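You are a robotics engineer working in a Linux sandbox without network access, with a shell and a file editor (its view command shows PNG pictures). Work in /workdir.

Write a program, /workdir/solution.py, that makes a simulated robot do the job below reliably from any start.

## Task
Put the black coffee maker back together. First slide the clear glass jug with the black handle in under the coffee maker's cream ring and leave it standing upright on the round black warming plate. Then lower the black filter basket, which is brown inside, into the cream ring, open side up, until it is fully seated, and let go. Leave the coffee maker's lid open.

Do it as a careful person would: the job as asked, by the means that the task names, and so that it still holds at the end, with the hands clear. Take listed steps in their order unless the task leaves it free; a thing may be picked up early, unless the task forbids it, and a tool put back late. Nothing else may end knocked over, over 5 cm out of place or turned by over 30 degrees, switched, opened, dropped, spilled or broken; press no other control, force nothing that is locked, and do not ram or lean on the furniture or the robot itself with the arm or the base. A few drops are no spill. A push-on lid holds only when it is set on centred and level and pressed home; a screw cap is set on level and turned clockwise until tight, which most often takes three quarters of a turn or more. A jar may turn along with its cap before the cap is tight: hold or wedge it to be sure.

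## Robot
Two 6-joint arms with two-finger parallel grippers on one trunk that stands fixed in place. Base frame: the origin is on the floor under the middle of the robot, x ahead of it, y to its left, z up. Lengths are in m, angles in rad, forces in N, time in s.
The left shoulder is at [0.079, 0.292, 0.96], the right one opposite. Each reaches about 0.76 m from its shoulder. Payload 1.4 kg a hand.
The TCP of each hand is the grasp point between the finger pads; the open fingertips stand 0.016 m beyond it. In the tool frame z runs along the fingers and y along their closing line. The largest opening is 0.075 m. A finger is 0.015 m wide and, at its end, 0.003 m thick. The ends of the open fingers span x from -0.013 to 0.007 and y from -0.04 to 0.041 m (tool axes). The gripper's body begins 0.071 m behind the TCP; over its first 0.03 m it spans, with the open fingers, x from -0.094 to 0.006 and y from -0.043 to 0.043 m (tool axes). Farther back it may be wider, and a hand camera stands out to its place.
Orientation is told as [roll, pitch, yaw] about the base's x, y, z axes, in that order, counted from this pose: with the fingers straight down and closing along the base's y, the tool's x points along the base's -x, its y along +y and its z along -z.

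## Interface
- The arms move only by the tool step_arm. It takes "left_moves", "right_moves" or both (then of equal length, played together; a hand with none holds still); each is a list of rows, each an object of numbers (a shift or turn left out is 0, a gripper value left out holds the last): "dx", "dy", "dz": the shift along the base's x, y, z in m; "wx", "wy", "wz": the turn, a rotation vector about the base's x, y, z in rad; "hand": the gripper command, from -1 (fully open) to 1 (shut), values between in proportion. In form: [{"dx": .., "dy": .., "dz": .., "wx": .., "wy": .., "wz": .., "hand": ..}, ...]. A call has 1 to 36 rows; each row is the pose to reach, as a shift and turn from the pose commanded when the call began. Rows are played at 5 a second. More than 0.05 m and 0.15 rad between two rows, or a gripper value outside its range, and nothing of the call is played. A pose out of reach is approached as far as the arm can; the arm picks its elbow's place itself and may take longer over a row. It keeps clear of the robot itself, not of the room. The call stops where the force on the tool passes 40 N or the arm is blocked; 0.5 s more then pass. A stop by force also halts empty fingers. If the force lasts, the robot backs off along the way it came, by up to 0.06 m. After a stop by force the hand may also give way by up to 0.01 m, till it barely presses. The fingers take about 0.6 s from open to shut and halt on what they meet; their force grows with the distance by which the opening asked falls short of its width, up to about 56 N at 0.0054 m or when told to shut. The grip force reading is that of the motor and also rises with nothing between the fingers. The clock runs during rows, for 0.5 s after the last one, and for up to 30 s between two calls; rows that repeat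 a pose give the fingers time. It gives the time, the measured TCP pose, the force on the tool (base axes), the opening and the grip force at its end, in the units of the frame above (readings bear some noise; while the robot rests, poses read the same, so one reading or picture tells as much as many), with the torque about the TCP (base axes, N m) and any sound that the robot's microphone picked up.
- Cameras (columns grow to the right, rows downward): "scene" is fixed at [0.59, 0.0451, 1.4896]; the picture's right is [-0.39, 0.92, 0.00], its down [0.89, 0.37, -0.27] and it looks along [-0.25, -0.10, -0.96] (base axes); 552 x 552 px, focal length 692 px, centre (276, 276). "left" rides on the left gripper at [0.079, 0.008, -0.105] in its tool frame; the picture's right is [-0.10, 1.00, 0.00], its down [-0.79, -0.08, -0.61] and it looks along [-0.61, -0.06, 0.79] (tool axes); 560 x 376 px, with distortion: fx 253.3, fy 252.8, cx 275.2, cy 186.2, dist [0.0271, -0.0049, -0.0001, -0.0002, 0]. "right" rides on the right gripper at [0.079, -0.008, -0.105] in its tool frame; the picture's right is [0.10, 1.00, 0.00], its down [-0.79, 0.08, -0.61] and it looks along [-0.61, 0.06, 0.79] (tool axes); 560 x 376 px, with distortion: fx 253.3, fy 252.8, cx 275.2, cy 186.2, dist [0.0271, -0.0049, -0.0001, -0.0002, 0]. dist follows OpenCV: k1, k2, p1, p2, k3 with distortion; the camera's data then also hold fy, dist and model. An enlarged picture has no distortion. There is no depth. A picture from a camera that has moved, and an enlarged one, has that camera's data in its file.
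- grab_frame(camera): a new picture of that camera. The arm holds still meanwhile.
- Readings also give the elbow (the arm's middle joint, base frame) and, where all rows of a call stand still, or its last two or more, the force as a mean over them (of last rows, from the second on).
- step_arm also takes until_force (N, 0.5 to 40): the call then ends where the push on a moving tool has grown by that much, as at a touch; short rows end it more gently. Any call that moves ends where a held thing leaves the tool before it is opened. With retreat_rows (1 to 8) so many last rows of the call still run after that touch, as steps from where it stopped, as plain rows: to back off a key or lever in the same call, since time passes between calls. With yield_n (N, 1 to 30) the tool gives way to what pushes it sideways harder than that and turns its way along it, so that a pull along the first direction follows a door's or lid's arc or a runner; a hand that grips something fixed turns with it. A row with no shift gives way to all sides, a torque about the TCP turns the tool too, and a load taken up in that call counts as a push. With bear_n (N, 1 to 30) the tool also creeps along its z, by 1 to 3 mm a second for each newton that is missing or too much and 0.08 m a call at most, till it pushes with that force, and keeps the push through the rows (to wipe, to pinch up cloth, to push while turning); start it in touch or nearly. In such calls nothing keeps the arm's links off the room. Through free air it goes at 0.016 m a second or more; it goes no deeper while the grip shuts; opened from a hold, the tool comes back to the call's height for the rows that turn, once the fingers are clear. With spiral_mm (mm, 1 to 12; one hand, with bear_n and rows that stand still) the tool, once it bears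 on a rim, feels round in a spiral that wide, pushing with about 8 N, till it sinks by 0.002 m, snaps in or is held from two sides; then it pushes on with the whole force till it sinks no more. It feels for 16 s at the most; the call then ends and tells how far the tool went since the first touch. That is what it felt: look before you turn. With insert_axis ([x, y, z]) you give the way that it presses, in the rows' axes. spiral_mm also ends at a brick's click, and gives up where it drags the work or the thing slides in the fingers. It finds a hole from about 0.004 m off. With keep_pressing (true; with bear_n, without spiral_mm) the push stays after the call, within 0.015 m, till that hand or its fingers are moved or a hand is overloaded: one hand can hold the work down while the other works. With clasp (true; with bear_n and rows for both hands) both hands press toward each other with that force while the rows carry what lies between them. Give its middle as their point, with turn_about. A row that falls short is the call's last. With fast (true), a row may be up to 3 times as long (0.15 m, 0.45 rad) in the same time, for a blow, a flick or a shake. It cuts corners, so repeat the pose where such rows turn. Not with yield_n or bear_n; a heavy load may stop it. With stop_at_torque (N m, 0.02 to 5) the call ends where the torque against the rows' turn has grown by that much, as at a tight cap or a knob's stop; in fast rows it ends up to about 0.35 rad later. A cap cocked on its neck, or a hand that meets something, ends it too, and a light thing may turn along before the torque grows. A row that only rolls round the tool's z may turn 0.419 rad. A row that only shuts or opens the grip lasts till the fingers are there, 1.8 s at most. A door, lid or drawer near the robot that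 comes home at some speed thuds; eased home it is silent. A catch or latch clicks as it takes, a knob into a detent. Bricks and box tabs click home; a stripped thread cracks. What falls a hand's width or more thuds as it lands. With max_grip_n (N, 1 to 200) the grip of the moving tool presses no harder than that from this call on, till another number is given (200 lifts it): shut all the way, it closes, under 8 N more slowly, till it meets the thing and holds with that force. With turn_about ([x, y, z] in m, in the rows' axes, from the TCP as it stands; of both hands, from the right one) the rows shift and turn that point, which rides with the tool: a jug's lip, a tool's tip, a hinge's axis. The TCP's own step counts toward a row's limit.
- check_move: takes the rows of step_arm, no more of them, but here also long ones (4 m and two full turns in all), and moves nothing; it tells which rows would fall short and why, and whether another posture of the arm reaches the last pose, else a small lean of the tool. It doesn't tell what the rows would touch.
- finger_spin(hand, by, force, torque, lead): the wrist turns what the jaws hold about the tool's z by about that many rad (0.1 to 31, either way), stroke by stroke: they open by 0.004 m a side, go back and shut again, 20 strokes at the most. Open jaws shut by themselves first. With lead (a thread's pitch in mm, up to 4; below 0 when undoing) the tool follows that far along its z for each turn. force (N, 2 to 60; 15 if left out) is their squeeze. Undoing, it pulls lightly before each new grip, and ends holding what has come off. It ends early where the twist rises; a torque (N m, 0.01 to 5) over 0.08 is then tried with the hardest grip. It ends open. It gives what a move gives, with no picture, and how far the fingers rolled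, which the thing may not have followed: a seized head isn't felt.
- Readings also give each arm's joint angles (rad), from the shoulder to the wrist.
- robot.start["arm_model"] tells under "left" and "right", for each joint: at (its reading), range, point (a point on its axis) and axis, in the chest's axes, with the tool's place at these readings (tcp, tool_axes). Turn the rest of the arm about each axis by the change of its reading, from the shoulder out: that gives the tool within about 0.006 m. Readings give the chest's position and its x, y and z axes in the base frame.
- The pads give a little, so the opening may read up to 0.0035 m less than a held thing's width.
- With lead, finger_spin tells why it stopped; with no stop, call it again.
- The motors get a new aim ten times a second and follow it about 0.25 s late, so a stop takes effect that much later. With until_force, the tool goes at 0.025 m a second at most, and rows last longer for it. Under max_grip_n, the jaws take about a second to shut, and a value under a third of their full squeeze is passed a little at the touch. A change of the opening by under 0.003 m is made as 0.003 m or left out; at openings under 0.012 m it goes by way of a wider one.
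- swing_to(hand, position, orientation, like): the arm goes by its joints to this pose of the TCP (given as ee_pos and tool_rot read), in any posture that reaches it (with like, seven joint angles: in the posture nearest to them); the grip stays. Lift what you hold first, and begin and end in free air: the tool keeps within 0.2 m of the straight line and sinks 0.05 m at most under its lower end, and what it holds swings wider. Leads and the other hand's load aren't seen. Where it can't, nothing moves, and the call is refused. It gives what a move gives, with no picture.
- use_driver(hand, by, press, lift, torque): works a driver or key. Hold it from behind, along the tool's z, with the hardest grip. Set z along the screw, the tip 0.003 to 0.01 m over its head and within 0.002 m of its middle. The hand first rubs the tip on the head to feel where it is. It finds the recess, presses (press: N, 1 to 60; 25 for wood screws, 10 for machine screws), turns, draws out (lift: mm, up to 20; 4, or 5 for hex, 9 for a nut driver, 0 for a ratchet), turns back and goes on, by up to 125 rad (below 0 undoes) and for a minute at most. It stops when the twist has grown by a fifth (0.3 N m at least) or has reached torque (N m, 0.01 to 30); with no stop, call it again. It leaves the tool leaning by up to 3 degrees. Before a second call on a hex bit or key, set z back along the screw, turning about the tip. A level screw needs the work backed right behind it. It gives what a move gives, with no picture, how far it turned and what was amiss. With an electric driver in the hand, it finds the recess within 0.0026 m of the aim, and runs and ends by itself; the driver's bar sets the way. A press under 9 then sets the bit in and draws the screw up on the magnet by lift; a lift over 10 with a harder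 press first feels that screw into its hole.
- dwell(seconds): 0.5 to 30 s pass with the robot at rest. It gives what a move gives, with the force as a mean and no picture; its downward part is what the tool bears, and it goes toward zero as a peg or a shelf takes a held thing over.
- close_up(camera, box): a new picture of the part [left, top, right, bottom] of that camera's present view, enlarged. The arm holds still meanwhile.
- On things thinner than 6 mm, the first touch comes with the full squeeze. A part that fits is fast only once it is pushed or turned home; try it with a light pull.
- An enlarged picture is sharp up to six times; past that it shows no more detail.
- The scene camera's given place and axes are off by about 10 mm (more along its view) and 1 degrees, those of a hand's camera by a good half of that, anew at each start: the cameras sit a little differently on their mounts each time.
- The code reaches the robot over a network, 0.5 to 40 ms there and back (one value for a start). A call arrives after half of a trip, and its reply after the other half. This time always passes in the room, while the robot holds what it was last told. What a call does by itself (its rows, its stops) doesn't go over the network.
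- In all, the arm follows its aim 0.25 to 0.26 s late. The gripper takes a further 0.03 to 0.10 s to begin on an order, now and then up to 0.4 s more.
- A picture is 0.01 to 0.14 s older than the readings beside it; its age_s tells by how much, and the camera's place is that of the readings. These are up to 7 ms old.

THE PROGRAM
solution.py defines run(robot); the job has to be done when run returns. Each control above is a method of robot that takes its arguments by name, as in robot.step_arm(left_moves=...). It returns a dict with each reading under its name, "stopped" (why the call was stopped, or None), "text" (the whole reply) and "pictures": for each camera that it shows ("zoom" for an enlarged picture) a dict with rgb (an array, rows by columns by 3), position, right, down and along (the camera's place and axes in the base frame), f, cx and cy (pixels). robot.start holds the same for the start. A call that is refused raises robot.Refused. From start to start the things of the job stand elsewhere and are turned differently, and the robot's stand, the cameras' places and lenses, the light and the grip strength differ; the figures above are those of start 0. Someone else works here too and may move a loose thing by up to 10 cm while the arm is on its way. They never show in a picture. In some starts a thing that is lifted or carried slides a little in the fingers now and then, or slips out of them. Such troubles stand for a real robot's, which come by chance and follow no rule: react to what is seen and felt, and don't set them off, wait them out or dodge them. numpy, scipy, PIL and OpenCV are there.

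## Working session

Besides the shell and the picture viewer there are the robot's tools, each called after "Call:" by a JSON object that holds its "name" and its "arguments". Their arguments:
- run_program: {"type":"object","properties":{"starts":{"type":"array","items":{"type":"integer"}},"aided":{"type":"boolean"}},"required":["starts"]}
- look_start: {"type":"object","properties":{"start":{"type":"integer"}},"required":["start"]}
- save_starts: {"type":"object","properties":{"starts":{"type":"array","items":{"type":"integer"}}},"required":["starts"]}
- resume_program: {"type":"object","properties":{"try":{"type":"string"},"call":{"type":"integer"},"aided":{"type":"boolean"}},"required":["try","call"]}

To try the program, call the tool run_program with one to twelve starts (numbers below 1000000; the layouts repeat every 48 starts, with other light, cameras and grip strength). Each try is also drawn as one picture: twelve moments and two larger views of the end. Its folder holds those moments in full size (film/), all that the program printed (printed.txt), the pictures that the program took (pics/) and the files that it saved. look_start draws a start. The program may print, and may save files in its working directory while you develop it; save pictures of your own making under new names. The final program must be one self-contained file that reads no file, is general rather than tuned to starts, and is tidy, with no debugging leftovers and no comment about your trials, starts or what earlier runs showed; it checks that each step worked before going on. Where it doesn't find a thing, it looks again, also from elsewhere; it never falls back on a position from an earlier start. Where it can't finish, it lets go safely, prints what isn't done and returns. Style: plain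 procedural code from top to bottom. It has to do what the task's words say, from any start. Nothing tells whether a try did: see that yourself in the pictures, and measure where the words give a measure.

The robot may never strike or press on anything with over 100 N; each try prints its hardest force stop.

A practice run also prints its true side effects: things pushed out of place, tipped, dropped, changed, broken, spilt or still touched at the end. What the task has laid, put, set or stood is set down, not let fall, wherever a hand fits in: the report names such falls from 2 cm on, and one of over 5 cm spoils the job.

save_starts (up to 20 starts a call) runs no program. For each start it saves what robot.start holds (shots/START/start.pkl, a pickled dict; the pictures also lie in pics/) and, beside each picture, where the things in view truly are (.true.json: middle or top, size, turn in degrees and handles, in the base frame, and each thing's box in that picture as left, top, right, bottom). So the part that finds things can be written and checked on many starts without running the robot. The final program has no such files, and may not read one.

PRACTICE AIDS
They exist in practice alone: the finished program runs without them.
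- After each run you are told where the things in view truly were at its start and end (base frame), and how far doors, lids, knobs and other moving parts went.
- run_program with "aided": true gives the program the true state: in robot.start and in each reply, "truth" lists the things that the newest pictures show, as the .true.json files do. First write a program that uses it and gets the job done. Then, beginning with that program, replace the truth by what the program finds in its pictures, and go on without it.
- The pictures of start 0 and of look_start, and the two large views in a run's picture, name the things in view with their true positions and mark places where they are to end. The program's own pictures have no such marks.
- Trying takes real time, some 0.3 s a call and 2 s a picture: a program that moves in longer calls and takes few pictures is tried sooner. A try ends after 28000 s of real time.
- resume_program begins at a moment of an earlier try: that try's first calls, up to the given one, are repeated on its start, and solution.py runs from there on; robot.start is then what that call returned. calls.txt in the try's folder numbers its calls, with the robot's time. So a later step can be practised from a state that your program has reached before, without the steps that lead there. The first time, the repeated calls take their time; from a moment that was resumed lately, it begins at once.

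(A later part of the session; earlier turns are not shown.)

```bash
cd /workdir && cat src/p2_shapes.py
```

```text
# ---------------------------------------------------------------- shapes of the things
# Each thing has its own frame, z up. The machine's origin is the middle of the warming plate and
# its x points to the switch; the jug's x points to its handle and the basket's x to its tab.
# "table" is the one that jug and basket stand on, "stand" the lower one under the machine.
# "ring" stands in for the machine until it is known which way that faces.

HEIGHT = {"ring": 0.449, "machine": 0.449, "table": 0.48, "stand": 0.42, "jug": 0.48, "basket": 0.48}
ROUND = {"machine": 0.075, "jug": 0.062, "basket": 0.067}       # what lies beyond this radius shows the turn
FIXED = ("ring", "table", "stand", "machine")
LOOSE = ("basket", "jug")
SEAT = {"jug": 0.0, "basket": 0.1545}       # height of the foot over the plate when in place
DARK, BROWN, GLASS, ROOM, TOP, CREAM = 0.0, 0.25, 0.35, 0.7, 0.75, 1.0


def loft(rings, shades, step=0.006):
    """Mesh through closed rings: its faces, and points along its edges with the two faces there."""
    rings = np.asarray(rings, float)
    ahead = np.roll(rings, -1, 1)
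    quad = np.stack([rings[:-1], ahead[:-1], ahead[1:], rings[1:]], 2)
    normal = unit(np.cross(quad[:, :, 2] - quad[:, :, 0], quad[:, :, 3] - quad[:, :, 1]))
    face = np.concatenate([normal, np.broadcast_to(np.reshape(shades, (-1, 1, 1)), normal.shape[:2] + (1,))], 2)
    edge = np.r_[np.concatenate([rings[1:-1], ahead[1:-1], face[:-1], face[1:]], 2).reshape(-1, 14),
                 np.concatenate([rings[:-1], rings[1:], face, np.roll(face, 1, 1)], 2).reshape(-1, 14)]
    count = np.ceil(np.round(np.linalg.norm(edge[:, 3:6] - edge[:, :3], axis=1) / step, 2)).astype(int)
    edge = np.repeat(edge, count, 0)
    part = np.concatenate([(np.arange(n) + 0.5) / n for n in count if n])[:, None]
    along = edge[:, 3:6] - edge[:, :3]
    return dict(quad=quad.reshape(-1, 4, 3), face=face.reshape(-1, 4), point=edge[:, :3] + part * along,
                tangent=unit(along), one=edge[:, 6:10], two=edge[:, 10:])


def lathe(profile, n=48):
    """Round body from rows of (radius, height, shade of the band that follows)."""
    circle = heading(np.arange(n) * 2 * np.pi / n) * (1 + (np.pi / n) ** 2 / 4)
    return loft([r * circle + z * Z for r, z, _ in profile], [shade for _, _, shade in profile[:-1]])


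def capped(rings, shade=DARK, step=0.006):
    rings = np.array(rings, float)
    return loft([0 * rings[0] + rings[0].mean(0), *rings, 0 * rings[-1] + rings[-1].mean(0)], shade, step)


def oblong(x0, x1, y0, y1, z, r=0.0):
    corners = np.array([[x1 - r, y1 - r, z], [x0 + r, y1 - r, z], [x0 + r, y0 + r, z], [x1 - r, y0 + r, z]])
    arcs = (np.arange(4)[:, None] + np.linspace(0, 1, 4 if r else 1)) * np.pi / 2
    return (corners[:, None] + r * heading(arcs)).reshape(-1, 3)


def block(x0, x1, y, z0, z1, r=0.0, T=np.eye(4)):
    return capped([put(T, oblong(x0, x1, -y, y, z, r)) for z in (z0, z1)])


def rod(path, r, n=16):
    path = np.asarray(path, float)
    around = heading(np.arange(n) * 2 * np.pi / n)
    rings = []
    for p, d in zip(path, unit(np.gradient(path, axis=0))):
        side = unit(Y - d * d[1])
        rings.append(p + r * around @ np.array([side, np.cross(d, side), d]))
    return capped(rings)


def join(*parts):
    return {key: np.concatenate([part[key] for part in parts]) for key in parts[0]}


def table_mesh(r):
    return lathe([(0, -0.012, DARK), (r - 0.003, -0.012, DARK), (r, -0.009, DARK), (r, -0.003, DARK),
                  (r - 0.003, 0, DARK), (r - 0.0055, 0, TOP), (0, 0, TOP)], 72)


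def make_meshes():
    ring = lathe([(0.0555, 0.16, CREAM), (0.0735, 0.16, CREAM), (0.0735, 0.2093, CREAM),
                  (0.0555, 0.2093, CREAM), (0.0555, 0.16, CREAM)])
    arc = heading(np.linspace(0, np.pi, 13))[:, :2] * 0.07 + (0, 0.152)
    hinge = frame((-0.152, 0, 0.261), turn(Y, -10 * DEG))
    lid = [put(hinge, np.array([(x, y, z) for y, z in [(0.07, 0.002), *arc, (-0.07, 0.002)]]))
           for x in (-0.006, 0.002)]
    machine = join(ring, capped(lid),
                   lathe([(0, -0.029, DARK), (0.0734, -0.029, DARK), (0.0734, -0.002, DARK), (0, -0.002, DARK)]),
                   block(-0.15, 0, 0.0705, -0.029, -0.003, 0.012),
                   block(-0.15, -0.0724, 0.0705, -0.003, 0.074, 0.012),
                   block(-0.15, -0.0737, 0.072, 0.074, 0.2536, 0.029),
                   block(0, 0.025, 0.009, -0.004, 0.004, 0, frame((0.074, 0, 0.185), turn(Y, -25 * DEG))))
    basket = join(block(0.051, 0.0965, 0.0095, 0.072, 0.079),
                  lathe([(0, 0, DARK), (0.021, 0, DARK), (0.055, 0.0545, DARK), (0.0652, 0.0545, DARK),
                         (0.0652, 0.0606, DARK), (0.051, 0.0606, DARK), (0.051, 0.092, DARK),
                         (0.0495, 0.092, BROWN), (0.0495, 0.055, BROWN), (0.018, 0.004, BROWN), (0, 0.004, BROWN)]))
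    bend = [(0.084 + 0.014 * np.sin(a), 0, 0.094 + 0.014 * np.cos(a)) for a in np.linspace(0, np.pi / 2, 5)]
    jug = join(rod([(0.056, 0, 0.107), (0.07, 0, 0.108), *bend, (0.098, 0, 0.084), (0.098, 0, 0.0305)], 0.007),
               lathe([(0, 0, GLASS), (0.05, 0, GLASS), (0.0567, 0.005, GLASS), (0.0587, 0.014, GLASS),
                      (0.0587, 0.088, GLASS), (0.0578, 0.098, DARK), (0.0543, 0.113, GLASS), (0.0494, 0.135, GLASS),
                      (0.0474, 0.135, GLASS), (0.056, 0.085, GLASS), (0.056, 0.005, GLASS), (0, 0.005, GLASS)]))
    return dict(ring=ring, machine=machine, table=table_mesh(0.1651), stand=table_mesh(0.1701), basket=basket, jug=jug)


def finger_mesh(width):
    """Both fingers in the tool frame, from sections of (z, back x, front x, inner y, outer y)."""
    sections = [(-0.057, -0.094, 0.008, 0.002, 0.0225), (-0.047, -0.094, 0.007, 0.002, 0.0208),
                (-0.036, -0.058, 0.0067, 0.002, 0.0163), (-0.022, -0.041, 0.0065, 0.0017, 0.0108),
                (-0.011, -0.0305, 0.0063, 0.001, 0.0068), (0.003, -0.018, 0.0065, 0.0002, 0.004),
                (0.0142, -0.007, 0.0065, 0, 0.0025), (0.016, -0.005, 0.0045, 0, 0.0025)]
    return join(*[capped([oblong(x0, x1, *sorted(side * (width / 2 + np.array(ys))), z)
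                          for z, x0, x1, *ys in sections], GLASS, 0.003) for side in (1, -1)])


MESH = make_meshes()
PALM = block(-0.094, 0.01, 0.062, -0.1, -0.056)

# For clearances, things are upright blocks (x from, x to, half width, z from, z to, corner radius) ...
SOLIDS = {
    "ring": [(-0.08, 0.08, 0.08, 0, 0.3, 0.08)],
    "table": [(-0.166, 0.166, 0.166, -0.48, 0, 0.166)],
    "stand": [(-0.171, 0.171, 0.171, -0.42, 0, 0.171)],
    "machine": [(-0.074, 0.074, 0.074, 0.16, 0.21, 0.074), (-0.15, 0.074, 0.074, -0.03, 0, 0.07),
                (-0.152, -0.073, 0.072, -0.03, 0.255, 0.012), (-0.2, -0.148, 0.07, 0.25, 0.48, 0),
                (0.07, 0.102, 0.012, 0.175, 0.205, 0)],
    "jug": [(-0.06, 0.06, 0.06, 0, 0.136, 0.06), (0.05, 0.105, 0.007, 0.028, 0.115, 0.007)],
    "basket": [(-0.066, 0.066, 0.066, 0.04, 0.061, 0.066), (-0.052, 0.052, 0.052, 0, 0.092, 0.052),
               (0.05, 0.097, 0.01, 0.071, 0.08, 0)],
    "body": [(-0.126, 0.126, 0.41, 0.812, 0.85, 0), (-0.055, 0.055, 0.1, 0, 0.85, 0)]}


def ball_ring(r, z, size):
    return [(*(r * d[:2]), z, size) for d in heading(np.arange(10) * np.pi / 5)]


# ... and whatever moves is a set of balls (x, y, z, radius).
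BALLS = {
    "jug": np.array(ball_ring(0.045, 0.015, 0.015) + ball_ring(0.037, 0.07, 0.024) + ball_ring(0.04, 0.123, 0.013)
                    + [(0.098, 0, 0.035, 0.008), (0.098, 0, 0.07, 0.008), (0.095, 0, 0.105, 0.01)]),
    "basket": np.array(ball_ring(0.057, 0.058, 0.01) + ball_ring(0.042, 0.083, 0.01)
                       + [(0, 0, 0.028, 0.03), (0.087, 0, 0.076, 0.012)]),
    "palm": np.array([(x, y, -0.09, 0.023) for x in (-0.075, -0.013) for y in (-0.028, 0.028)]
                     + [(-0.044, 0, -0.125, 0.035), (0.087, 0, -0.115, 0.022), (0.04, 0, -0.11, 0.015)])}


def finger_balls(width):
    spots = [(0, 0.012, 0.005), (0, -0.005, 0.006), (-0.017, -0.003, 0.005), (-0.03, -0.018, 0.007),
             (-0.002, -0.03, 0.009), (-0.05, -0.037, 0.009), (-0.07, -0.049, 0.01), (-0.086, -0.055, 0.011),
             (-0.004, -0.055, 0.012)]
    return np.array([(x, side * (width / 2 + r), z, r) for x, z, r in spots for side in (1, -1)])
```

```bash
cd /workdir && cat src/p3_see.py
```

```text
# ---------------------------------------------------------------- what is known, and how well
# The state holds six numbers for each of these names. Those of a hand are the errors of its joint
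# readings, "play" is what they leave unexplained, all others are a shift and turn of a base pose.

NAMES = [hand + part for hand in HANDS for part in ("", " play", " camera")] + [*FIXED, *LOOSE]
SLOT = {name: slice(6 * i, 6 * i + 6) for i, name in enumerate(NAMES)}
SIZE = 6 * len(NAMES)
PLAY = np.repeat([0.0012, 0.3 * DEG], 3)


def new_state(robot):
    start = robot.start
    s = SimpleNamespace(robot=robot, read=dict(start), arm={}, base={}, parent={}, friction={}, turn_seen={},
                        setbacks={},
                        x=np.zeros(SIZE), cov=1e-10 * np.eye(SIZE), random=np.random.default_rng(0))
    for hand in HANDS:
        arm = s.arm[hand] = arm_model(start, hand)
        told = start["pictures"][hand]
        axes = Rotation.from_matrix(np.array([told["right"], told["down"], told["along"]]).T).as_matrix()
        assume(s, hand + " camera", inv(arm.tool) @ frame(told["position"], axes),
               (0.004, 0.003, 0.007, 0.7 * DEG, 0.7 * DEG, 0.7 * DEG), hand)
        s.cov[SLOT[hand], SLOT[hand]] = np.diag(np.square(np.array([1.2, 1.2, 1.6, 2, 2, 2.5]) * DEG))
        s.cov[SLOT[hand + " play"], SLOT[hand + " play"]] = np.diag(PLAY ** 2)
        s.friction[hand] = np.zeros(6)
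    return s


def assume(s, name, T, spread, parent=None):
    """Begin anew with a thing at pose T, given in the frame of the hand that it rides on, if any."""
    k = SLOT[name]
    s.base[name], s.parent[name], s.x[k] = T, parent, 0
    s.cov[k, :] = s.cov[:, k] = 0
    s.cov[k, k] = np.diag(np.square(spread))


def loosen(s, name, spread):
    s.cov[SLOT[name], SLOT[name]] += np.diag(np.square(spread))


def readings(s, hand):
    return np.array(s.read[hand + "_joint angles"])[JOINTS]


def opening(s, hand):
    return s.read[hand + "_grip_width"]


def twist(x):
    return frame(x[..., :3], turn(x[..., 3:]))


def pose(s, name, x=None):
    """Where a hand's tool frame or a thing truly is, in the base frame."""
    x = s.x if x is None else x
    if name in HANDS:
        return tool_pose(s.arm[name], readings(s, name) + x[..., SLOT[name]]) @ twist(x[..., SLOT[name + " play"]])
    T = s.base[name] @ twist(x[..., SLOT[name]])
    return pose(s, s.parent[name], x) @ T if s.parent[name] else T


def things(s):
    return [name for name in FIXED + LOOSE if name in s.base]


def held(s, hand):
    return next((name for name in LOOSE if s.parent.get(name) == hand), None)


# ---------------------------------------------------------------- fitting shapes to a picture's edges

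def prepare(hand, picture):
    f = np.array([picture["f"], picture.get("fy", picture["f"])])
    centre = np.array([picture["cx"], picture["cy"]]) - 0.5
    lens = np.array([[f[0], 0, centre[0]], [0, f[1], centre[1]], [0, 0, 1]])
    rgb = cv2.undistort(picture["rgb"], lens, np.array(picture.get("dist", [0] * 5), float))
    level = np.log(cv2.GaussianBlur(rgb.astype("f"), (0, 0), 0.7) + 60)
    slope = np.stack(np.gradient(cv2.GaussianBlur(level.mean(2), (0, 0), 0.9))[::-1], -1)
    slope /= np.linalg.norm(slope, axis=-1, keepdims=True) + 0.015
    slope[[0, -1]] = slope[:, [0, -1]] = 0
    return SimpleNamespace(hand=hand, f=f, centre=centre, level=level, slope=slope, size=np.array(rgb.shape[1::-1]))


def project(view, points):
    return points[..., :2] / np.maximum(points[..., 2:], 0.01) * view.f + view.centre


def from_camera(s, view, name, x=None):
    return inv(pose(s, view.hand + " camera", x)) @ pose(s, name, x)


def mesh_of(s, name):
    return finger_mesh(opening(s, name)) if name in HANDS else MESH[name]


def scenery(s, view):
    """All that may hide something from this camera, as pairs of a mesh and its pose in the camera's frame."""
    parts = [(mesh_of(s, name), from_camera(s, view, name)) for name in things(s) + list(HANDS)]
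    parts += [(PALM, from_camera(s, view, hand)) for hand in HANDS]
    other = OTHER[view.hand]
    arm = s.arm[other]
    moved = links(arm, readings(s, other) + s.x[SLOT[other]])
    spine = [put(moved[i], p[None])[0] for i, p in ((1, arm.point[2]), (2, arm.point[3]), (5, arm.wrist))]
    spine.append(put(pose(s, other), np.array([[-0.044, 0, -0.09]]))[0])
    eye = inv(pose(s, view.hand + " camera"))
    return parts + [(rod(spine[i:i + 2], 0.045, 6), eye) for i in range(3)]


def front_faces(parts):
    quads, faces = [], []
    for mesh, T in parts:
        quad, normal = put(T, mesh["quad"]), mesh["face"][:, :3] @ T[:3, :3].T
        seen = ((normal * quad[:, 0]).sum(1) < 0) & (quad[:, :, 2].max(1) > 0.01)
        quads.append(quad[seen])
        faces.append(np.c_[normal, mesh["face"][:, 3]][seen])
    quads = np.concatenate(quads)
    return quads, np.concatenate(faces), np.cross(quads, np.roll(quads, -1, 1)).transpose(1, 2, 0).astype("f")


def cast(faces, rays):
    """Depth and shade of the nearest face along each ray."""
    quads, face, sides = faces
    ray, hit = np.nonzero(np.all([rays.astype("f") @ side <= 1e-9 for side in sides], 0))
    along = (face[hit, :3] * quads[hit, 0]).sum(1) / ((face[hit, :3] * rays[ray]).sum(1) - 1e-12)
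    order = np.argsort(-along)[:(along > 0).sum()]
    depth, shade = np.full(len(rays), 9.0), np.full(len(rays), ROOM)
    depth[ray[order]], shade[ray[order]] = along[order], face[hit[order], 3]
    return depth, shade


def outline(view, mesh, T, faces, border=10):
    """Visible edge points, their normals in the picture and whether these are known to point to the brighter side."""
    to_eye = inv(T)[:3, 3] - mesh["point"]
    one, two = mesh["one"], mesh["two"]
    sees_one, sees_two = (one[:, :3] * to_eye).sum(1) > 0, (two[:, :3] * to_eye).sum(1) > 0
    crease = (one[:, 3] == CREAM) & ((one[:, :3] * two[:, :3]).sum(1) < 0.5)
    spot = put(T, mesh["point"])
    uv = project(view, spot)
    edge = (sees_one != sees_two) | (sees_one & (crease | (one[:, 3] != two[:, 3])))
    edge &= (spot[:, 2] > 0.02) & (uv > border).all(1) & (uv < view.size - 1 - border).all(1)
    spot, depth = spot[edge], spot[edge, 2:]
    normal = unit(np.cross(spot, mesh["tangent"][edge] @ T[:3, :3].T) * (1, 1, 0))
    (near, before), (far, after) = (cast(faces, (spot + gap * normal) / depth) for gap in (-0.0004, 0.0004))
    shows = (before != after) | (before == CREAM) | ((before == GLASS) & (abs(near - far) > 0.01))
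    shows &= abs(np.minimum(near, far) - depth[:, 0]) < 0.008
    signed = (np.minimum(before, after) < GLASS) & (np.maximum(before, after) > GLASS)
    return mesh["point"][edge][shows], (normal[:, :2] * np.where(after > before, 1, -1)[:, None])[shows], signed[shows]


def agreement(view, uv, normal, signed):
    """How well the picture's slopes agree with sets of edge points, 1 at best."""
    at = np.rint(uv).astype(int).clip(0, view.size - 1)
    slope = view.slope[at[..., 1], at[..., 0]]
    across = slope[..., 0] * normal[:, 0] + slope[..., 1] * normal[:, 1]
    along = slope[..., 0] * normal[:, 1] - slope[..., 1] * normal[:, 0]
    return (np.where(signed, across, across ** 2) - along ** 2).mean(-1)


def nearest_edges(view, uv, normal, signed, reach):
    """For each point, the way along its normal to the likeliest edge (in pixels) and that edge's strength."""
    steps = np.arange(-reach - 1, reach + 1.1, 0.5)
    line = (uv[:, None] + steps[:, None] * normal[:, None]).astype("f")
    level = cv2.remap(view.level, line[..., 0], line[..., 1], cv2.INTER_LINEAR, borderMode=cv2.BORDER_REPLICATE)
    rise = level[:, 2:] - level[:, :-2]
    rise = np.where(signed[:, None], rise.mean(2), np.sqrt((rise ** 2).mean(2)))
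    middle, steps = rise[:, 1:-1], steps[2:-2]
    peak = (middle >= rise[:, 2:]) & (middle > rise[:, :-2]) & (middle > 0.012)
    merit = peak * np.sqrt(middle.clip(0, 0.2)) * np.exp(-(steps / reach) ** 2)
    i, j = np.arange(len(uv)), merit.argmax(1)
    before, top, after = rise[i, j], rise[i, j + 1], rise[i, j + 2]
    offset = steps[j] + 0.5 * np.clip(0.5 * (before - after) / np.minimum(before - 2 * top + after, -1e-9), -0.5, 0.5)
    return offset, np.where(merit[i, j] > 0, np.clip(top / 0.05, 0, 1), 0)


def expected_edges(s, view, names):
    faces = front_faces(scenery(s, view))
    points, normal, signed = zip(*[outline(view, mesh_of(s, n), from_camera(s, view, n), faces) for n in names])
    return list(zip(names, points)), np.concatenate(normal), np.concatenate(signed)


def linearise(s, view, points, root):
    """Pixels and depths of the edge points, and how the pixels move along each column of root."""
    x = s.x + np.r_[np.zeros((1, SIZE)), 0.01 * root.T]
    spot = np.concatenate([put(from_camera(s, view, name, x), p) for name, p in points], 1)
    uv = project(view, spot)
    return uv[0], spot[0, :, 2], (uv[1:] - uv[0]) / 0.01


def coarse_guess(s, view, points, normal, signed, root):
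    """Try random states within the present doubt and narrow down on the best."""
    uv, _, moves = linearise(s, view, points, root)
    few = slice(None, None, 1 + len(uv) // 200)
    uv, moves = uv[few], moves[:, few].reshape(SIZE, -1)
    ways, pixels, _ = np.linalg.svd(moves / np.sqrt(len(uv)), full_matrices=False)
    ways, pixels = ways[:, :8], pixels[:8]
    best = np.zeros((1, 8))
    blur = 1.3 * pixels[0]
    while blur > 0.8:
        count = int(np.clip(30 * blur ** 2, 500, 6000))
        tries = best[s.random.integers(len(best), size=count)]
        tries = np.r_[best, tries + s.random.normal(size=(count, 8)) * np.minimum(1.3, blur / (pixels + 1e-9))]
        seen = uv.astype("f") + (tries.astype("f") @ (ways.T @ moves).astype("f")).reshape(len(tries), -1, 2)
        merit = 100 * agreement(view, seen, normal[few].astype("f"), signed[few]) - 0.5 * (tries ** 2).sum(1)
        best = tries[np.argsort(-merit)[:1 + int(2 * blur)]]
        blur /= 2.2
    return ways @ best[0]


def fit(s, view, names, least=0.5):
    """Fit these things to the picture, and keep the result if at least that share of their edges is found.
    Returns the share, the surplus of found edge points over missed ones, and the same for the parts
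    that show a thing's turn; or None if the things are hardly in view."""
    before, root = s.x, np.linalg.cholesky(s.cov + 1e-12 * np.eye(SIZE))
    points, normal, signed = expected_edges(s, view, names)
    if len(normal) < 30:
        return None
    z = coarse_guess(s, view, points, normal, signed, root)
    s.x = before + root @ z
    points, normal, signed = expected_edges(s, view, names)
    if len(normal) < 30:
        s.x = before
        return None
    for reach in (5, 4, 3, 2, 2):
        uv, depth, moves = linearise(s, view, points, root)
        gain = (moves * normal).sum(2).T
        offset, strength = nearest_edges(view, uv, normal, signed, reach)
        noise = 8 * (0.5 ** 2 + (0.0004 * view.f[0] / depth) ** 2)
        wanted = offset + gain @ z
        for _ in range(3):
            weight = strength / noise / (1 + ((wanted - gain @ z) / (reach / 2.5)) ** 2) ** 2
            certainty = gain.T @ (gain * weight[:, None]) + np.eye(SIZE)
            z = np.linalg.solve(certainty, gain.T @ (weight * wanted))
        s.x = before + root @ z
    found = strength * (abs(offset) < 1 + 0.0003 * view.f[0] / depth)
    jutting = np.concatenate([np.hypot(p[:, 0], p[:, 1]) > ROUND.get(name, 1) for name, p in points])
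    if found.mean() >= least:
        s.cov = root @ np.linalg.solve(certainty, root.T)
    else:
        s.x = before
    return SimpleNamespace(share=found.mean(), surplus=(2 * found - 1).sum(), turn=(2 * found[jutting] - 1).sum())


# ---------------------------------------------------------------- finding the things

def scan(s, view, name, poses, radius, heights=(0,), taken=()):
    """The best places for a shape among level shifts of the given poses, best first and well apart.
    taken lists pairs of a pose and the distance that the shape must keep from it."""
    eye = inv(pose(s, view.hand + " camera"))
    step = max(0.0025, 0.012 * np.linalg.norm(put(eye, poses[:1, :3, 3])))
    across = step * np.arange(-(radius // step), radius // step + 1)
    shifts = np.stack(grid(across, across, heights), 1)
    shifts = shifts[np.hypot(shifts[:, 0], shifts[:, 1]) <= radius]
    for T, distance in taken:
        shifts = shifts[gap(frame(shifts) @ poses[0], T) > distance]
    near = radius < 0.05
    in_front = [part for part in scenery(s, view) if near and part[0] is not MESH[name]]
    merits = np.zeros((len(poses), len(shifts)))
    for T, merit in zip(eye @ poses, merits):
        faces = front_faces([(MESH[name], T), *in_front])
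        points, normal, signed = outline(view, MESH[name], T, faces, 10 if near else -500)
        few = slice(None, None, 1 if near else 1 + len(points) // 130)
        for k in range(0, len(shifts) if len(points) >= 20 else 0, 4000):
            spot = put(T, points[few]).astype("f") + (shifts[k:k + 4000] @ eye[:3, :3].T).astype("f")[:, None]
            merit[k:k + 4000] = len(points) * agreement(view, project(view, spot), normal[few], signed[few])
    best = []
    while len(best) < 3 and merits.max(initial=0) > 0:
        i, j = np.unravel_index(merits.argmax(), merits.shape)
        best.append(frame(shifts[j]) @ poses[i])
        alike = np.linalg.norm(poses[:, :3, :3] - poses[i, :3, :3], axis=(1, 2)) < (0.7 if near else 3)
        merits[np.ix_(alike, np.linalg.norm((shifts - shifts[j])[:, :2], axis=1) < 0.03)] = 0
    return best


def turned_guesses(s, view, name, T):
    """The likeliest turns of a thing that stands about at T."""
    return scan(s, view, name, upright(T[:3, 3], np.arange(0, 360, 10) * DEG), 0.008)


def standing(shift, yaw):
    """The doubt about a thing that stands on a known level."""
    return np.array([shift, shift, 0.0005, 0.1 * DEG, 0.1 * DEG, yaw])


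def belief(s):
    return s.x.copy(), s.cov.copy(), dict(s.base), dict(s.parent)


def adopt(s, kept):
    s.x, s.cov, s.base, s.parent = (part.copy() for part in kept)


def choose(s, view, name, guesses, spread, needed):
    """Fit a thing anew from each guess at its pose and keep the best fit, if its surplus is more than needed."""
    before = kept = belief(s)
    best = None
    for T in guesses:
        adopt(s, before)
        assume(s, name, T, spread)
        result = fit(s, view, [name])
        if DEBUG > 1: print('   choose', name, T[:3,3].round(3), round(yaw_of(T)/DEG), show(result), needed)
        if result and result.share > 0.62 and result.surplus > needed:
            best, needed, kept = result, result.surplus, belief(s)
    adopt(s, kept)
    return best


def gap(a, b):
    """Level distance between two poses."""
    return np.linalg.norm(a[..., :2, 3] - b[..., :2, 3], axis=-1)


def find_fixed(s, view):
    """Look for whichever of the machine and the tables is not known yet."""
    eye = pose(s, view.hand + " camera")
    sight = eye[:3, :3] @ (0, -0.3, 1)
    for name in FIXED:
        machine = [pose(s, n) for n in ("ring", "machine") if n in s.base]
        if name in s.base or bool(machine) == (name == "ring"):
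            continue
        if name == "machine":
            del s.base["ring"]
            if not choose(s, view, name, turned_guesses(s, view, name, machine[0]), standing(0.01, 5 * DEG), 100):
                assume(s, "ring", machine[0], standing(0.01, 0))
            continue
        middle = eye[:3, 3] + sight * (HEIGHT[name] - eye[2, 3]) / min(sight[2], -0.3)
        if name == "stand":
            middle[:2] = machine[0][:2, 3]
        guesses = scan(s, view, name, frame(middle)[None], 0.12 if name == "stand" else 0.55,
                       np.linspace(-0.04, 0.04, 5) / (2 if machine else 1),
                       [(machine[0], 0.2)] if name == "table" else [])
        choose(s, view, name, [frame((*T[:2, 3], HEIGHT[name])) for T in guesses], standing(0.03, 0), 60)


def check_turn(s, view, name, result):
    """Try other turns of a thing whose jutting parts are not where they were thought to be."""
    before = belief(s)
    guesses = turned_guesses(s, view, name, pose(s, name))
    other = choose(s, view, name, guesses, standing(0.004, 5 * DEG), result.surplus + 6)
    if other and other.turn > min(10, s.turn_seen.get(name, 0)):
        return other
    adopt(s, before)
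    return result


def follow_held(s, view, name):
    """See how a thing sits in the fingers."""
    loosen(s, name, np.repeat([0.0015, 1.2 * DEG], 3))
    result = fit(s, view, [name], 0.62)
    if result and result.share < 0.7:
        before = belief(s)
        loosen(s, name, np.repeat([0.008, 8 * DEG], 3))
        wider = fit(s, view, [name], 0.62)
        if wider and wider.share > max(0.62, result.share + 0.05):
            return wider
        adopt(s, before)
    return result


def follow_loose(s, view, name):
    """Find a loose thing where it was, or else wherever it stands on the table now."""
    result = None
    if name in s.base:
        loosen(s, name, standing(0.004, 3 * DEG))
        result = fit(s, view, [name], 0.6)
        if result is None:
            return None
    if "table" in s.base and (result is None or result.share < 0.68):
        taken = [(pose(s, n), 0.1) for n in obstacles(s, name) if n in LOOSE]
        middle = upright(pose(s, "table")[:3, 3], np.arange(0, 360, 30) * DEG)
        places = scan(s, view, name, middle, 0.16, taken=taken)
        places = [T for T in places if result is None or result.share < 0.6 or gap(T, pose(s, name)) > 0.012]
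        found = choose(s, view, name, places, standing(0.005, 10 * DEG), max(40, result.surplus + 25 if result else 0))
        if found:
            result, s.turn_seen[name] = found, 0
    if result and result.share > 0.6 and result.turn < 8:
        result = check_turn(s, view, name, result)
    if result and result.share > 0.6:
        s.turn_seen[name] = max(s.turn_seen.get(name, 0), result.turn)
    return result


def follow_fixed(s, view):
    """Refine the arm's errors and the places of the machine and the tables."""
    known = [name for name in things(s) if name in FIXED]
    loosen(s, view.hand, np.full(6, 0.08 * DEG))
    if "machine" in known:
        loosen(s, "machine", standing(0.0002, 0.5 * DEG))
    result = fit(s, view, known, 0.58) if known else None
    if result and result.share < 0.58:
        before = belief(s)
        loosen(s, view.hand, np.full(6, 1.2 * DEG))
        result = fit(s, view, known, 0.62)
        if not result or result.share < 0.62:
            adopt(s, before)
    if result and result.share > 0.58 and result.turn < 0:
        machine = fit(s, view, ["machine"], 2)
        if machine and machine.turn < 0:
            check_turn(s, view, "machine", machine)
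    if result:
        s.turn_seen["machine"] = max(s.turn_seen.get("machine", 0), result.turn)
    return result


def digest(s, hand, picture):
    """Bring what is known up to date with a picture. Returns the share of each loose thing's edges that
    was found in it (None: out of view)."""
    view = prepare(hand, picture)
    if DEBUG: record(s, hand, picture)
    fit(s, view, [hand], 0.6)
    fixed = follow_fixed(s, view)
    if not {"machine", "table", "stand"} <= set(s.base):
        find_fixed(s, view)
    shares = {}
    for name in LOOSE:
        result = (follow_held if s.parent.get(name) else follow_loose)(s, view, name)
        shares[name] = result and result.share
        if DEBUG: s.shown[name] = result
    if DEBUG: report(s, view, fixed)
    return shares
```

```bash
cd /workdir && cat src/p4_plan.py
```

```text
# ---------------------------------------------------------------- reach and clearance

def distance(name, points):
    """From points in a thing's frame to its solids."""
    x0, x1, y, z0, z1, r = np.array(SOLIDS[name], "f").T
    points = points.astype("f")[..., None]
    dx = abs(points[..., 0, :] - (x0 + x1) / 2) - (x1 - x0) / 2 + r
    dy = abs(points[..., 1, :]) - y + r
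    dz = abs(points[..., 2, :] - (z0 + z1) / 2) - (z1 - z0) / 2
    flat = np.sqrt(dx.clip(0) ** 2 + dy.clip(0) ** 2) + np.maximum(dx, dy).clip(None, 0) - r
    return (np.sqrt(flat.clip(0) ** 2 + dz.clip(0) ** 2) + np.maximum(flat, dz).clip(None, 0)).min(-1)


def obstacles(s, *without):
    return {name: pose(s, name) for name in things(s) if name not in without and not s.parent[name]}


def clearance(around, centres, radii):
    gaps = [(distance(name, put(inv(T), centres)) - radii).min(-1) for name, T in around.items()]
    return np.min([np.ones(centres.shape[:-2]), *gaps], 0)


def leeway(around, centres, radii):
    """How far balls are inside the space taken to be free: near the shoulders, and from there to the tables."""
    flat = centres[..., :2]
    inside = [0.4 - np.linalg.norm(flat - (0.08, y), axis=-1) for y in (-0.29, 0.29)]
    for end in (T[:2, 3] for name, T in around.items() if name in ("table", "machine", "ring")):
        nearest = (flat @ end / (end @ end)).clip(0, 1)[..., None] * end
        inside.append(0.25 - np.linalg.norm(flat - nearest, axis=-1))
    return (np.max(inside, 0) - radii).min(-1)


def arm_balls(arm, moved):
    elbow, cuff, motor, wrist = (put(moved[i], p[None]) for i, p in
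                                 ((1, arm.point[2]), (2, arm.point[3]), (3, arm.point[4]), (3, arm.wrist)))
    forearm = elbow + np.array([[0.2], [0.4], [0.6], [0.8]]) * (cuff - elbow)
    return np.concatenate([forearm, cuff, wrist, cuff + motor - wrist], -2), np.array([0.03] * 4 + [0.043, 0.044, 0.049])


def hand_balls(width):
    return np.r_[finger_balls(width), BALLS["palm"]]


def moved_balls(T, balls):
    return np.c_[put(T, balls[:, :3]), balls[:, 3]]


def occupied(s, hand, q):
    """Balls that cover an arm and its hand at the given joint readings."""
    moved = links(s.arm[hand], q + s.x[SLOT[hand]])
    return np.r_[np.c_[arm_balls(s.arm[hand], moved)], moved_balls(moved[-1] @ s.arm[hand].tool, hand_balls(0.075))]


def joints(s, hand, T):
    """The joint readings at which the tool truly is at T."""
    return joints_for(s.arm[hand], T @ inv(twist(s.x[SLOT[hand + " play"]]))) - s.x[SLOT[hand]]


def margins(s, hand, T, around, balls, other=None):
    """For a stack of tool poses, what is left (in metres or the like) to the joints' ends, to the robot's
    body, to the things around and to the unknown room. other: balls of the other arm to stay away from."""
    arm, q = s.arm[hand], joints(s, hand, T)
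    left = np.ones((len(T), 4))
    left[:, 0] = np.min([0.16 * (q - arm.range[:, 0]).min(1), 0.16 * (arm.range[:, 1] - q).min(1),
                         0.08 * (q[:, 2] - 0.33), 0.16 * (2.65 - q[:, 2])], 0)
    k = left[:, 0] > 0
    limb, sizes = arm_balls(arm, links(arm, q[k]))
    centres, radii = np.concatenate([limb, put(T[k], balls[:, :3])], 1), np.r_[sizes, balls[:, 3]]
    left[k, 1] = 2 * ((distance("body", centres) - radii).min(1) - 0.038)
    left[k, 2] = clearance(around, centres, radii)
    left[k, 3] = 0.02 + leeway(around, centres, radii)
    if other is not None:
        apart = np.linalg.norm(centres[:, :, None] - other[:, :3], axis=-1) - radii[:, None] - other[:, 3]
        left[k, 1] = np.minimum(left[k, 1], apart.min((1, 2)) - 0.04)
    return left


def penalty(left):
    return ((0.03 - left).clip(0) / 0.02) ** 2


def strain(left):
    """The cost of having these margins; infinite where one is too small."""
    return np.where(left.min(-1) > 0.005, penalty(left).sum(-1), np.inf)


def route(s, hand, goal):
    """Tool poses of a clear way from where the hand is to the goal, or None. What it holds stays upright."""
    name, here = held(s, hand), pose(s, hand)
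    t = np.linspace(0, 1, 25)[:, None]
    way = tool_pose(s.arm[hand], (1 - t) * joints_for(s.arm[hand], here) + t * joints_for(s.arm[hand], goal))
    way[:, :3, 3] = (1 - t) * here[:3, 3] + t * goal[:3, 3]
    balls = hand_balls(opening(s, hand))
    if name:
        grip = inv(here) @ pose(s, name)
        balls = np.r_[balls, moved_balls(grip, BALLS[name])]
        up = (way @ grip)[:, :3, 2]
        way[:, :3, :3] = turn(np.cross(up, unit((1 - t) * up[0] + t * up[-1]))) @ way[:, :3, :3]
    around, other = obstacles(s), occupied(s, OTHER[hand], readings(s, OTHER[hand]))
    bulge = 3 * t * (1 - t) * np.c_[1 - t, t]
    best, spread = np.zeros((1, 2, 3)), 0.11
    for _ in range(6):
        tries = np.r_[best, best[s.random.integers(len(best), size=40)] + s.random.normal(0, spread, (40, 2, 3))]
        ways = frame(bulge @ tries) @ way
        left = margins(s, hand, ways.reshape(-1, 4, 4), around, balls, other).reshape(len(ways), len(t), 4)
        length = np.linalg.norm(np.diff(ways[..., :3, 3], axis=1), axis=-1).sum(1)
        order = np.argsort(penalty(left).sum((1, 2)) + 25 * length)
        best, spread = tries[order[:4]], 0.65 * spread
    left = left[order[0]]
    return ways[order[0]] if (left > np.minimum(0.008, np.minimum(left[0], left[-1]) - 0.002)).all() else None


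def lookouts(s, hand, target, keep_off, azimuths=np.arange(-90, 91, 15) * DEG):
    """Tool poses from which the hand's camera has a good view of the target, best first."""
    azimuth, pitch, far = grid(azimuths, np.arange(40, 91, 10) * DEG, np.arange(0.26, 0.55, 0.04))
    R = pointing(azimuth, pitch)
    mount = s.base[hand + " camera"]
    sight = R @ mount[:3, :3] @ unit(np.array([0, -0.33, 1]))
    T = frame(target - far[:, None] * sight - R @ mount[:3, 3], R)
    left = margins(s, hand, T, obstacles(s), hand_balls(0.075), keep_off) - (0, 0, 0.03, 0)
    along = ((target - keep_off[:, :3]) @ sight.T).clip(0.05, far)
    aside = np.linalg.norm(target - along[..., None] * sight - keep_off[:, None, :3], axis=-1) - keep_off[:, 3:]
    cost = strain(left) + 10 * far + 30 * (0.08 - aside.min(0)).clip(0) + 2 * abs(pitch - 65 * DEG)
    return T[np.argsort(cost)[:np.isfinite(cost).sum()]]


# ---------------------------------------------------------------- choosing grasps and places

def wall_grasps(azimuths, radius, height, lean, cost):
    """Pinches of a round wall from above; the hand slants along the wall."""
    return [(frame(radius * heading(a) + height * Z, turn(heading(a - np.pi / 2), lean) @ pointing(a + side, p * DEG)),
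             0.055 * Z, cost + (0.4 if p < 55 else 0))
            for a in np.array(azimuths) * DEG for side in (-np.pi / 2, np.pi / 2) for p in (48, 62, 76)]


def make_grasps():
    """Rows of the tool's pose in the thing's frame, the shift from there that frees the fingers, and a cost."""
    jug = [(frame((0.092, 0, 0.085), pointing(np.pi, p * DEG)), away, 0.0)
           for p in (20, 25, 30) for away in (0.06 * Z, 0.04 * X + 0.015 * Z)]
    jug += [(frame((0.091, 0, z), pointing(np.pi, p * DEG)), 0.055 * Z, 0.0)
            for p, z in ((40, 0.09), (52, 0.095), (64, 0.099))]
    jug += wall_grasps((60, 90, 120, 150, 210, 240, 270, 300), 0.052, 0.122, 12 * DEG, 1.0)
    basket = wall_grasps(range(60, 301, 30), 0.05, 0.083, 0.0, 0.0)
    return {name: [np.array(column) for column in zip(*rows)] for name, rows in (("jug", jug), ("basket", basket))}


GRASPS = make_grasps()
GAPE = 0.044        # opening of the fingers on their way to a grasp and from it
HOVER = 0.011       # the jug's foot over the plate while it slides in
LIFT = 0.03


def tool_costs(s, hand, name, tools):
    """Cost of passing through sets of tool poses (..., steps, 4, 4), the thing itself left aside."""
    flat = tools.reshape(-1, *tools.shape[-3:])
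    cost, around = np.zeros(len(flat)), obstacles(s, name)
    for step in range(flat.shape[1]):
        k = np.isfinite(cost)
        cost[k] += strain(margins(s, hand, flat[k, step], around, hand_balls(GAPE))) / flat.shape[1]
    return cost.reshape(tools.shape[:-3])


def load_costs(s, name, poses, *without):
    balls = BALLS[name]
    return strain(clearance(obstacles(s, name, *without), put(poses, balls[:, :3]), balls[:, 3])[..., None])


def table_costs(s, hand, name, spots, grasps, away):
    """Cost of taking a thing from each spot, or leaving it there, with each grasp."""
    tools = spots[:, None] @ grasps
    return tool_costs(s, hand, name, np.stack([tools, spots[:, None] @ frame(away) @ grasps, raised(tools, LIFT)], 2))


def table_spots(s, name):
    """Poses in which a thing could stand on the table, and the cost of each."""
    table = pose(s, "table")
    x, y, yaw = grid(*[np.arange(-2, 3) * 0.042] * 2, np.arange(0, 360, 15) * DEG)
    spots = upright(table[:3, 3] + np.c_[x, y, 0 * x], yaw)
    cost = load_costs(s, name, spots, "table", "stand") + 3 * gap(spots, pose(s, name)) + 40 * (x * x + y * y)
    k = np.isfinite(cost) & (np.hypot(x, y) < 0.1)
    return spots[k], cost[k]


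def home_costs(s, hand, name, grasps):
    """The ways of a thing into the machine (its poses, step by step) and the cost of each with each grasp."""
    if name == "jug":
        side, yaw, way_in = grid((-1, 1), np.arange(30, 81, 5) * DEG, np.arange(-45, 46, 15) * DEG)
        yaw = side * yaw
        steps = np.stack([r * heading(way_in) + HOVER * Z for r in (0.16, 0.105, 0.05, 0)] + [0 * heading(yaw)], 1)
    else:
        yaw = np.arange(-110, 111, 10) * DEG
        steps = np.multiply.outer(SEAT[name] + np.array([0.078, 0]), Z)[None]
    ways = pose(s, "machine") @ upright(steps, yaw[:, None])
    tools = ways[:, None] @ grasps[:, None]
    tools = np.concatenate([tools, ways[:, None, -1:] @ frame(LEAVE[name]) @ grasps[:, None]], 2)
    cost = load_costs(s, name, ways[:, :-1], "machine", "stand").mean(1) + load_costs(s, name, ways[:, 0]) + 0.3 * abs(yaw)
    return ways, tool_costs(s, hand, name, tools) + cost[:, None]


LEAVE = {"jug": 0.04 * X, "basket": 0.05 * Z}       # the hand's way out after letting go in the machine


def plan(s, name):
    """The next carry of a thing: (cost, hand, grasp number, spot). Spot None means into the machine;
    otherwise it is first stood elsewhere on the table, where it can be taken better."""
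    grasps, away, liking = GRASPS[name]
    take = {h: table_costs(s, h, name, pose(s, name)[None], grasps, away)[0] + liking
            + [s.setbacks.get((name, h, k), 0) for k in range(len(grasps))] for h in HANDS}
    home = {h: home_costs(s, h, name, grasps)[1].min(0) for h in HANDS}
    options = [((take[h] + home[h]).min(), h, (take[h] + home[h]).argmin(), None) for h in HANDS]
    if min(option[0] for option in options) > 3.5:
        spots, stand = table_spots(s, name)
        there = {h: np.full((len(spots), len(grasps)), np.inf) for h in HANDS}
        for h in HANDS:
            k = np.isfinite(np.minimum(take[h], home[h]))
            there[h][:, k] = table_costs(s, h, name, spots, grasps[k], away[k])
        onward = 2.5 + stand + np.min([(there[h] + liking + home[h]).min(1) for h in HANDS], 0)
        for h in HANDS:
            total = take[h] + there[h] + onward[:, None]
            spot, grasp = np.unravel_index(total.argmin(), total.shape)
            options.append((total.min(), h, grasp, spots[spot]))
    return min(options, key=lambda option: option[0])
```

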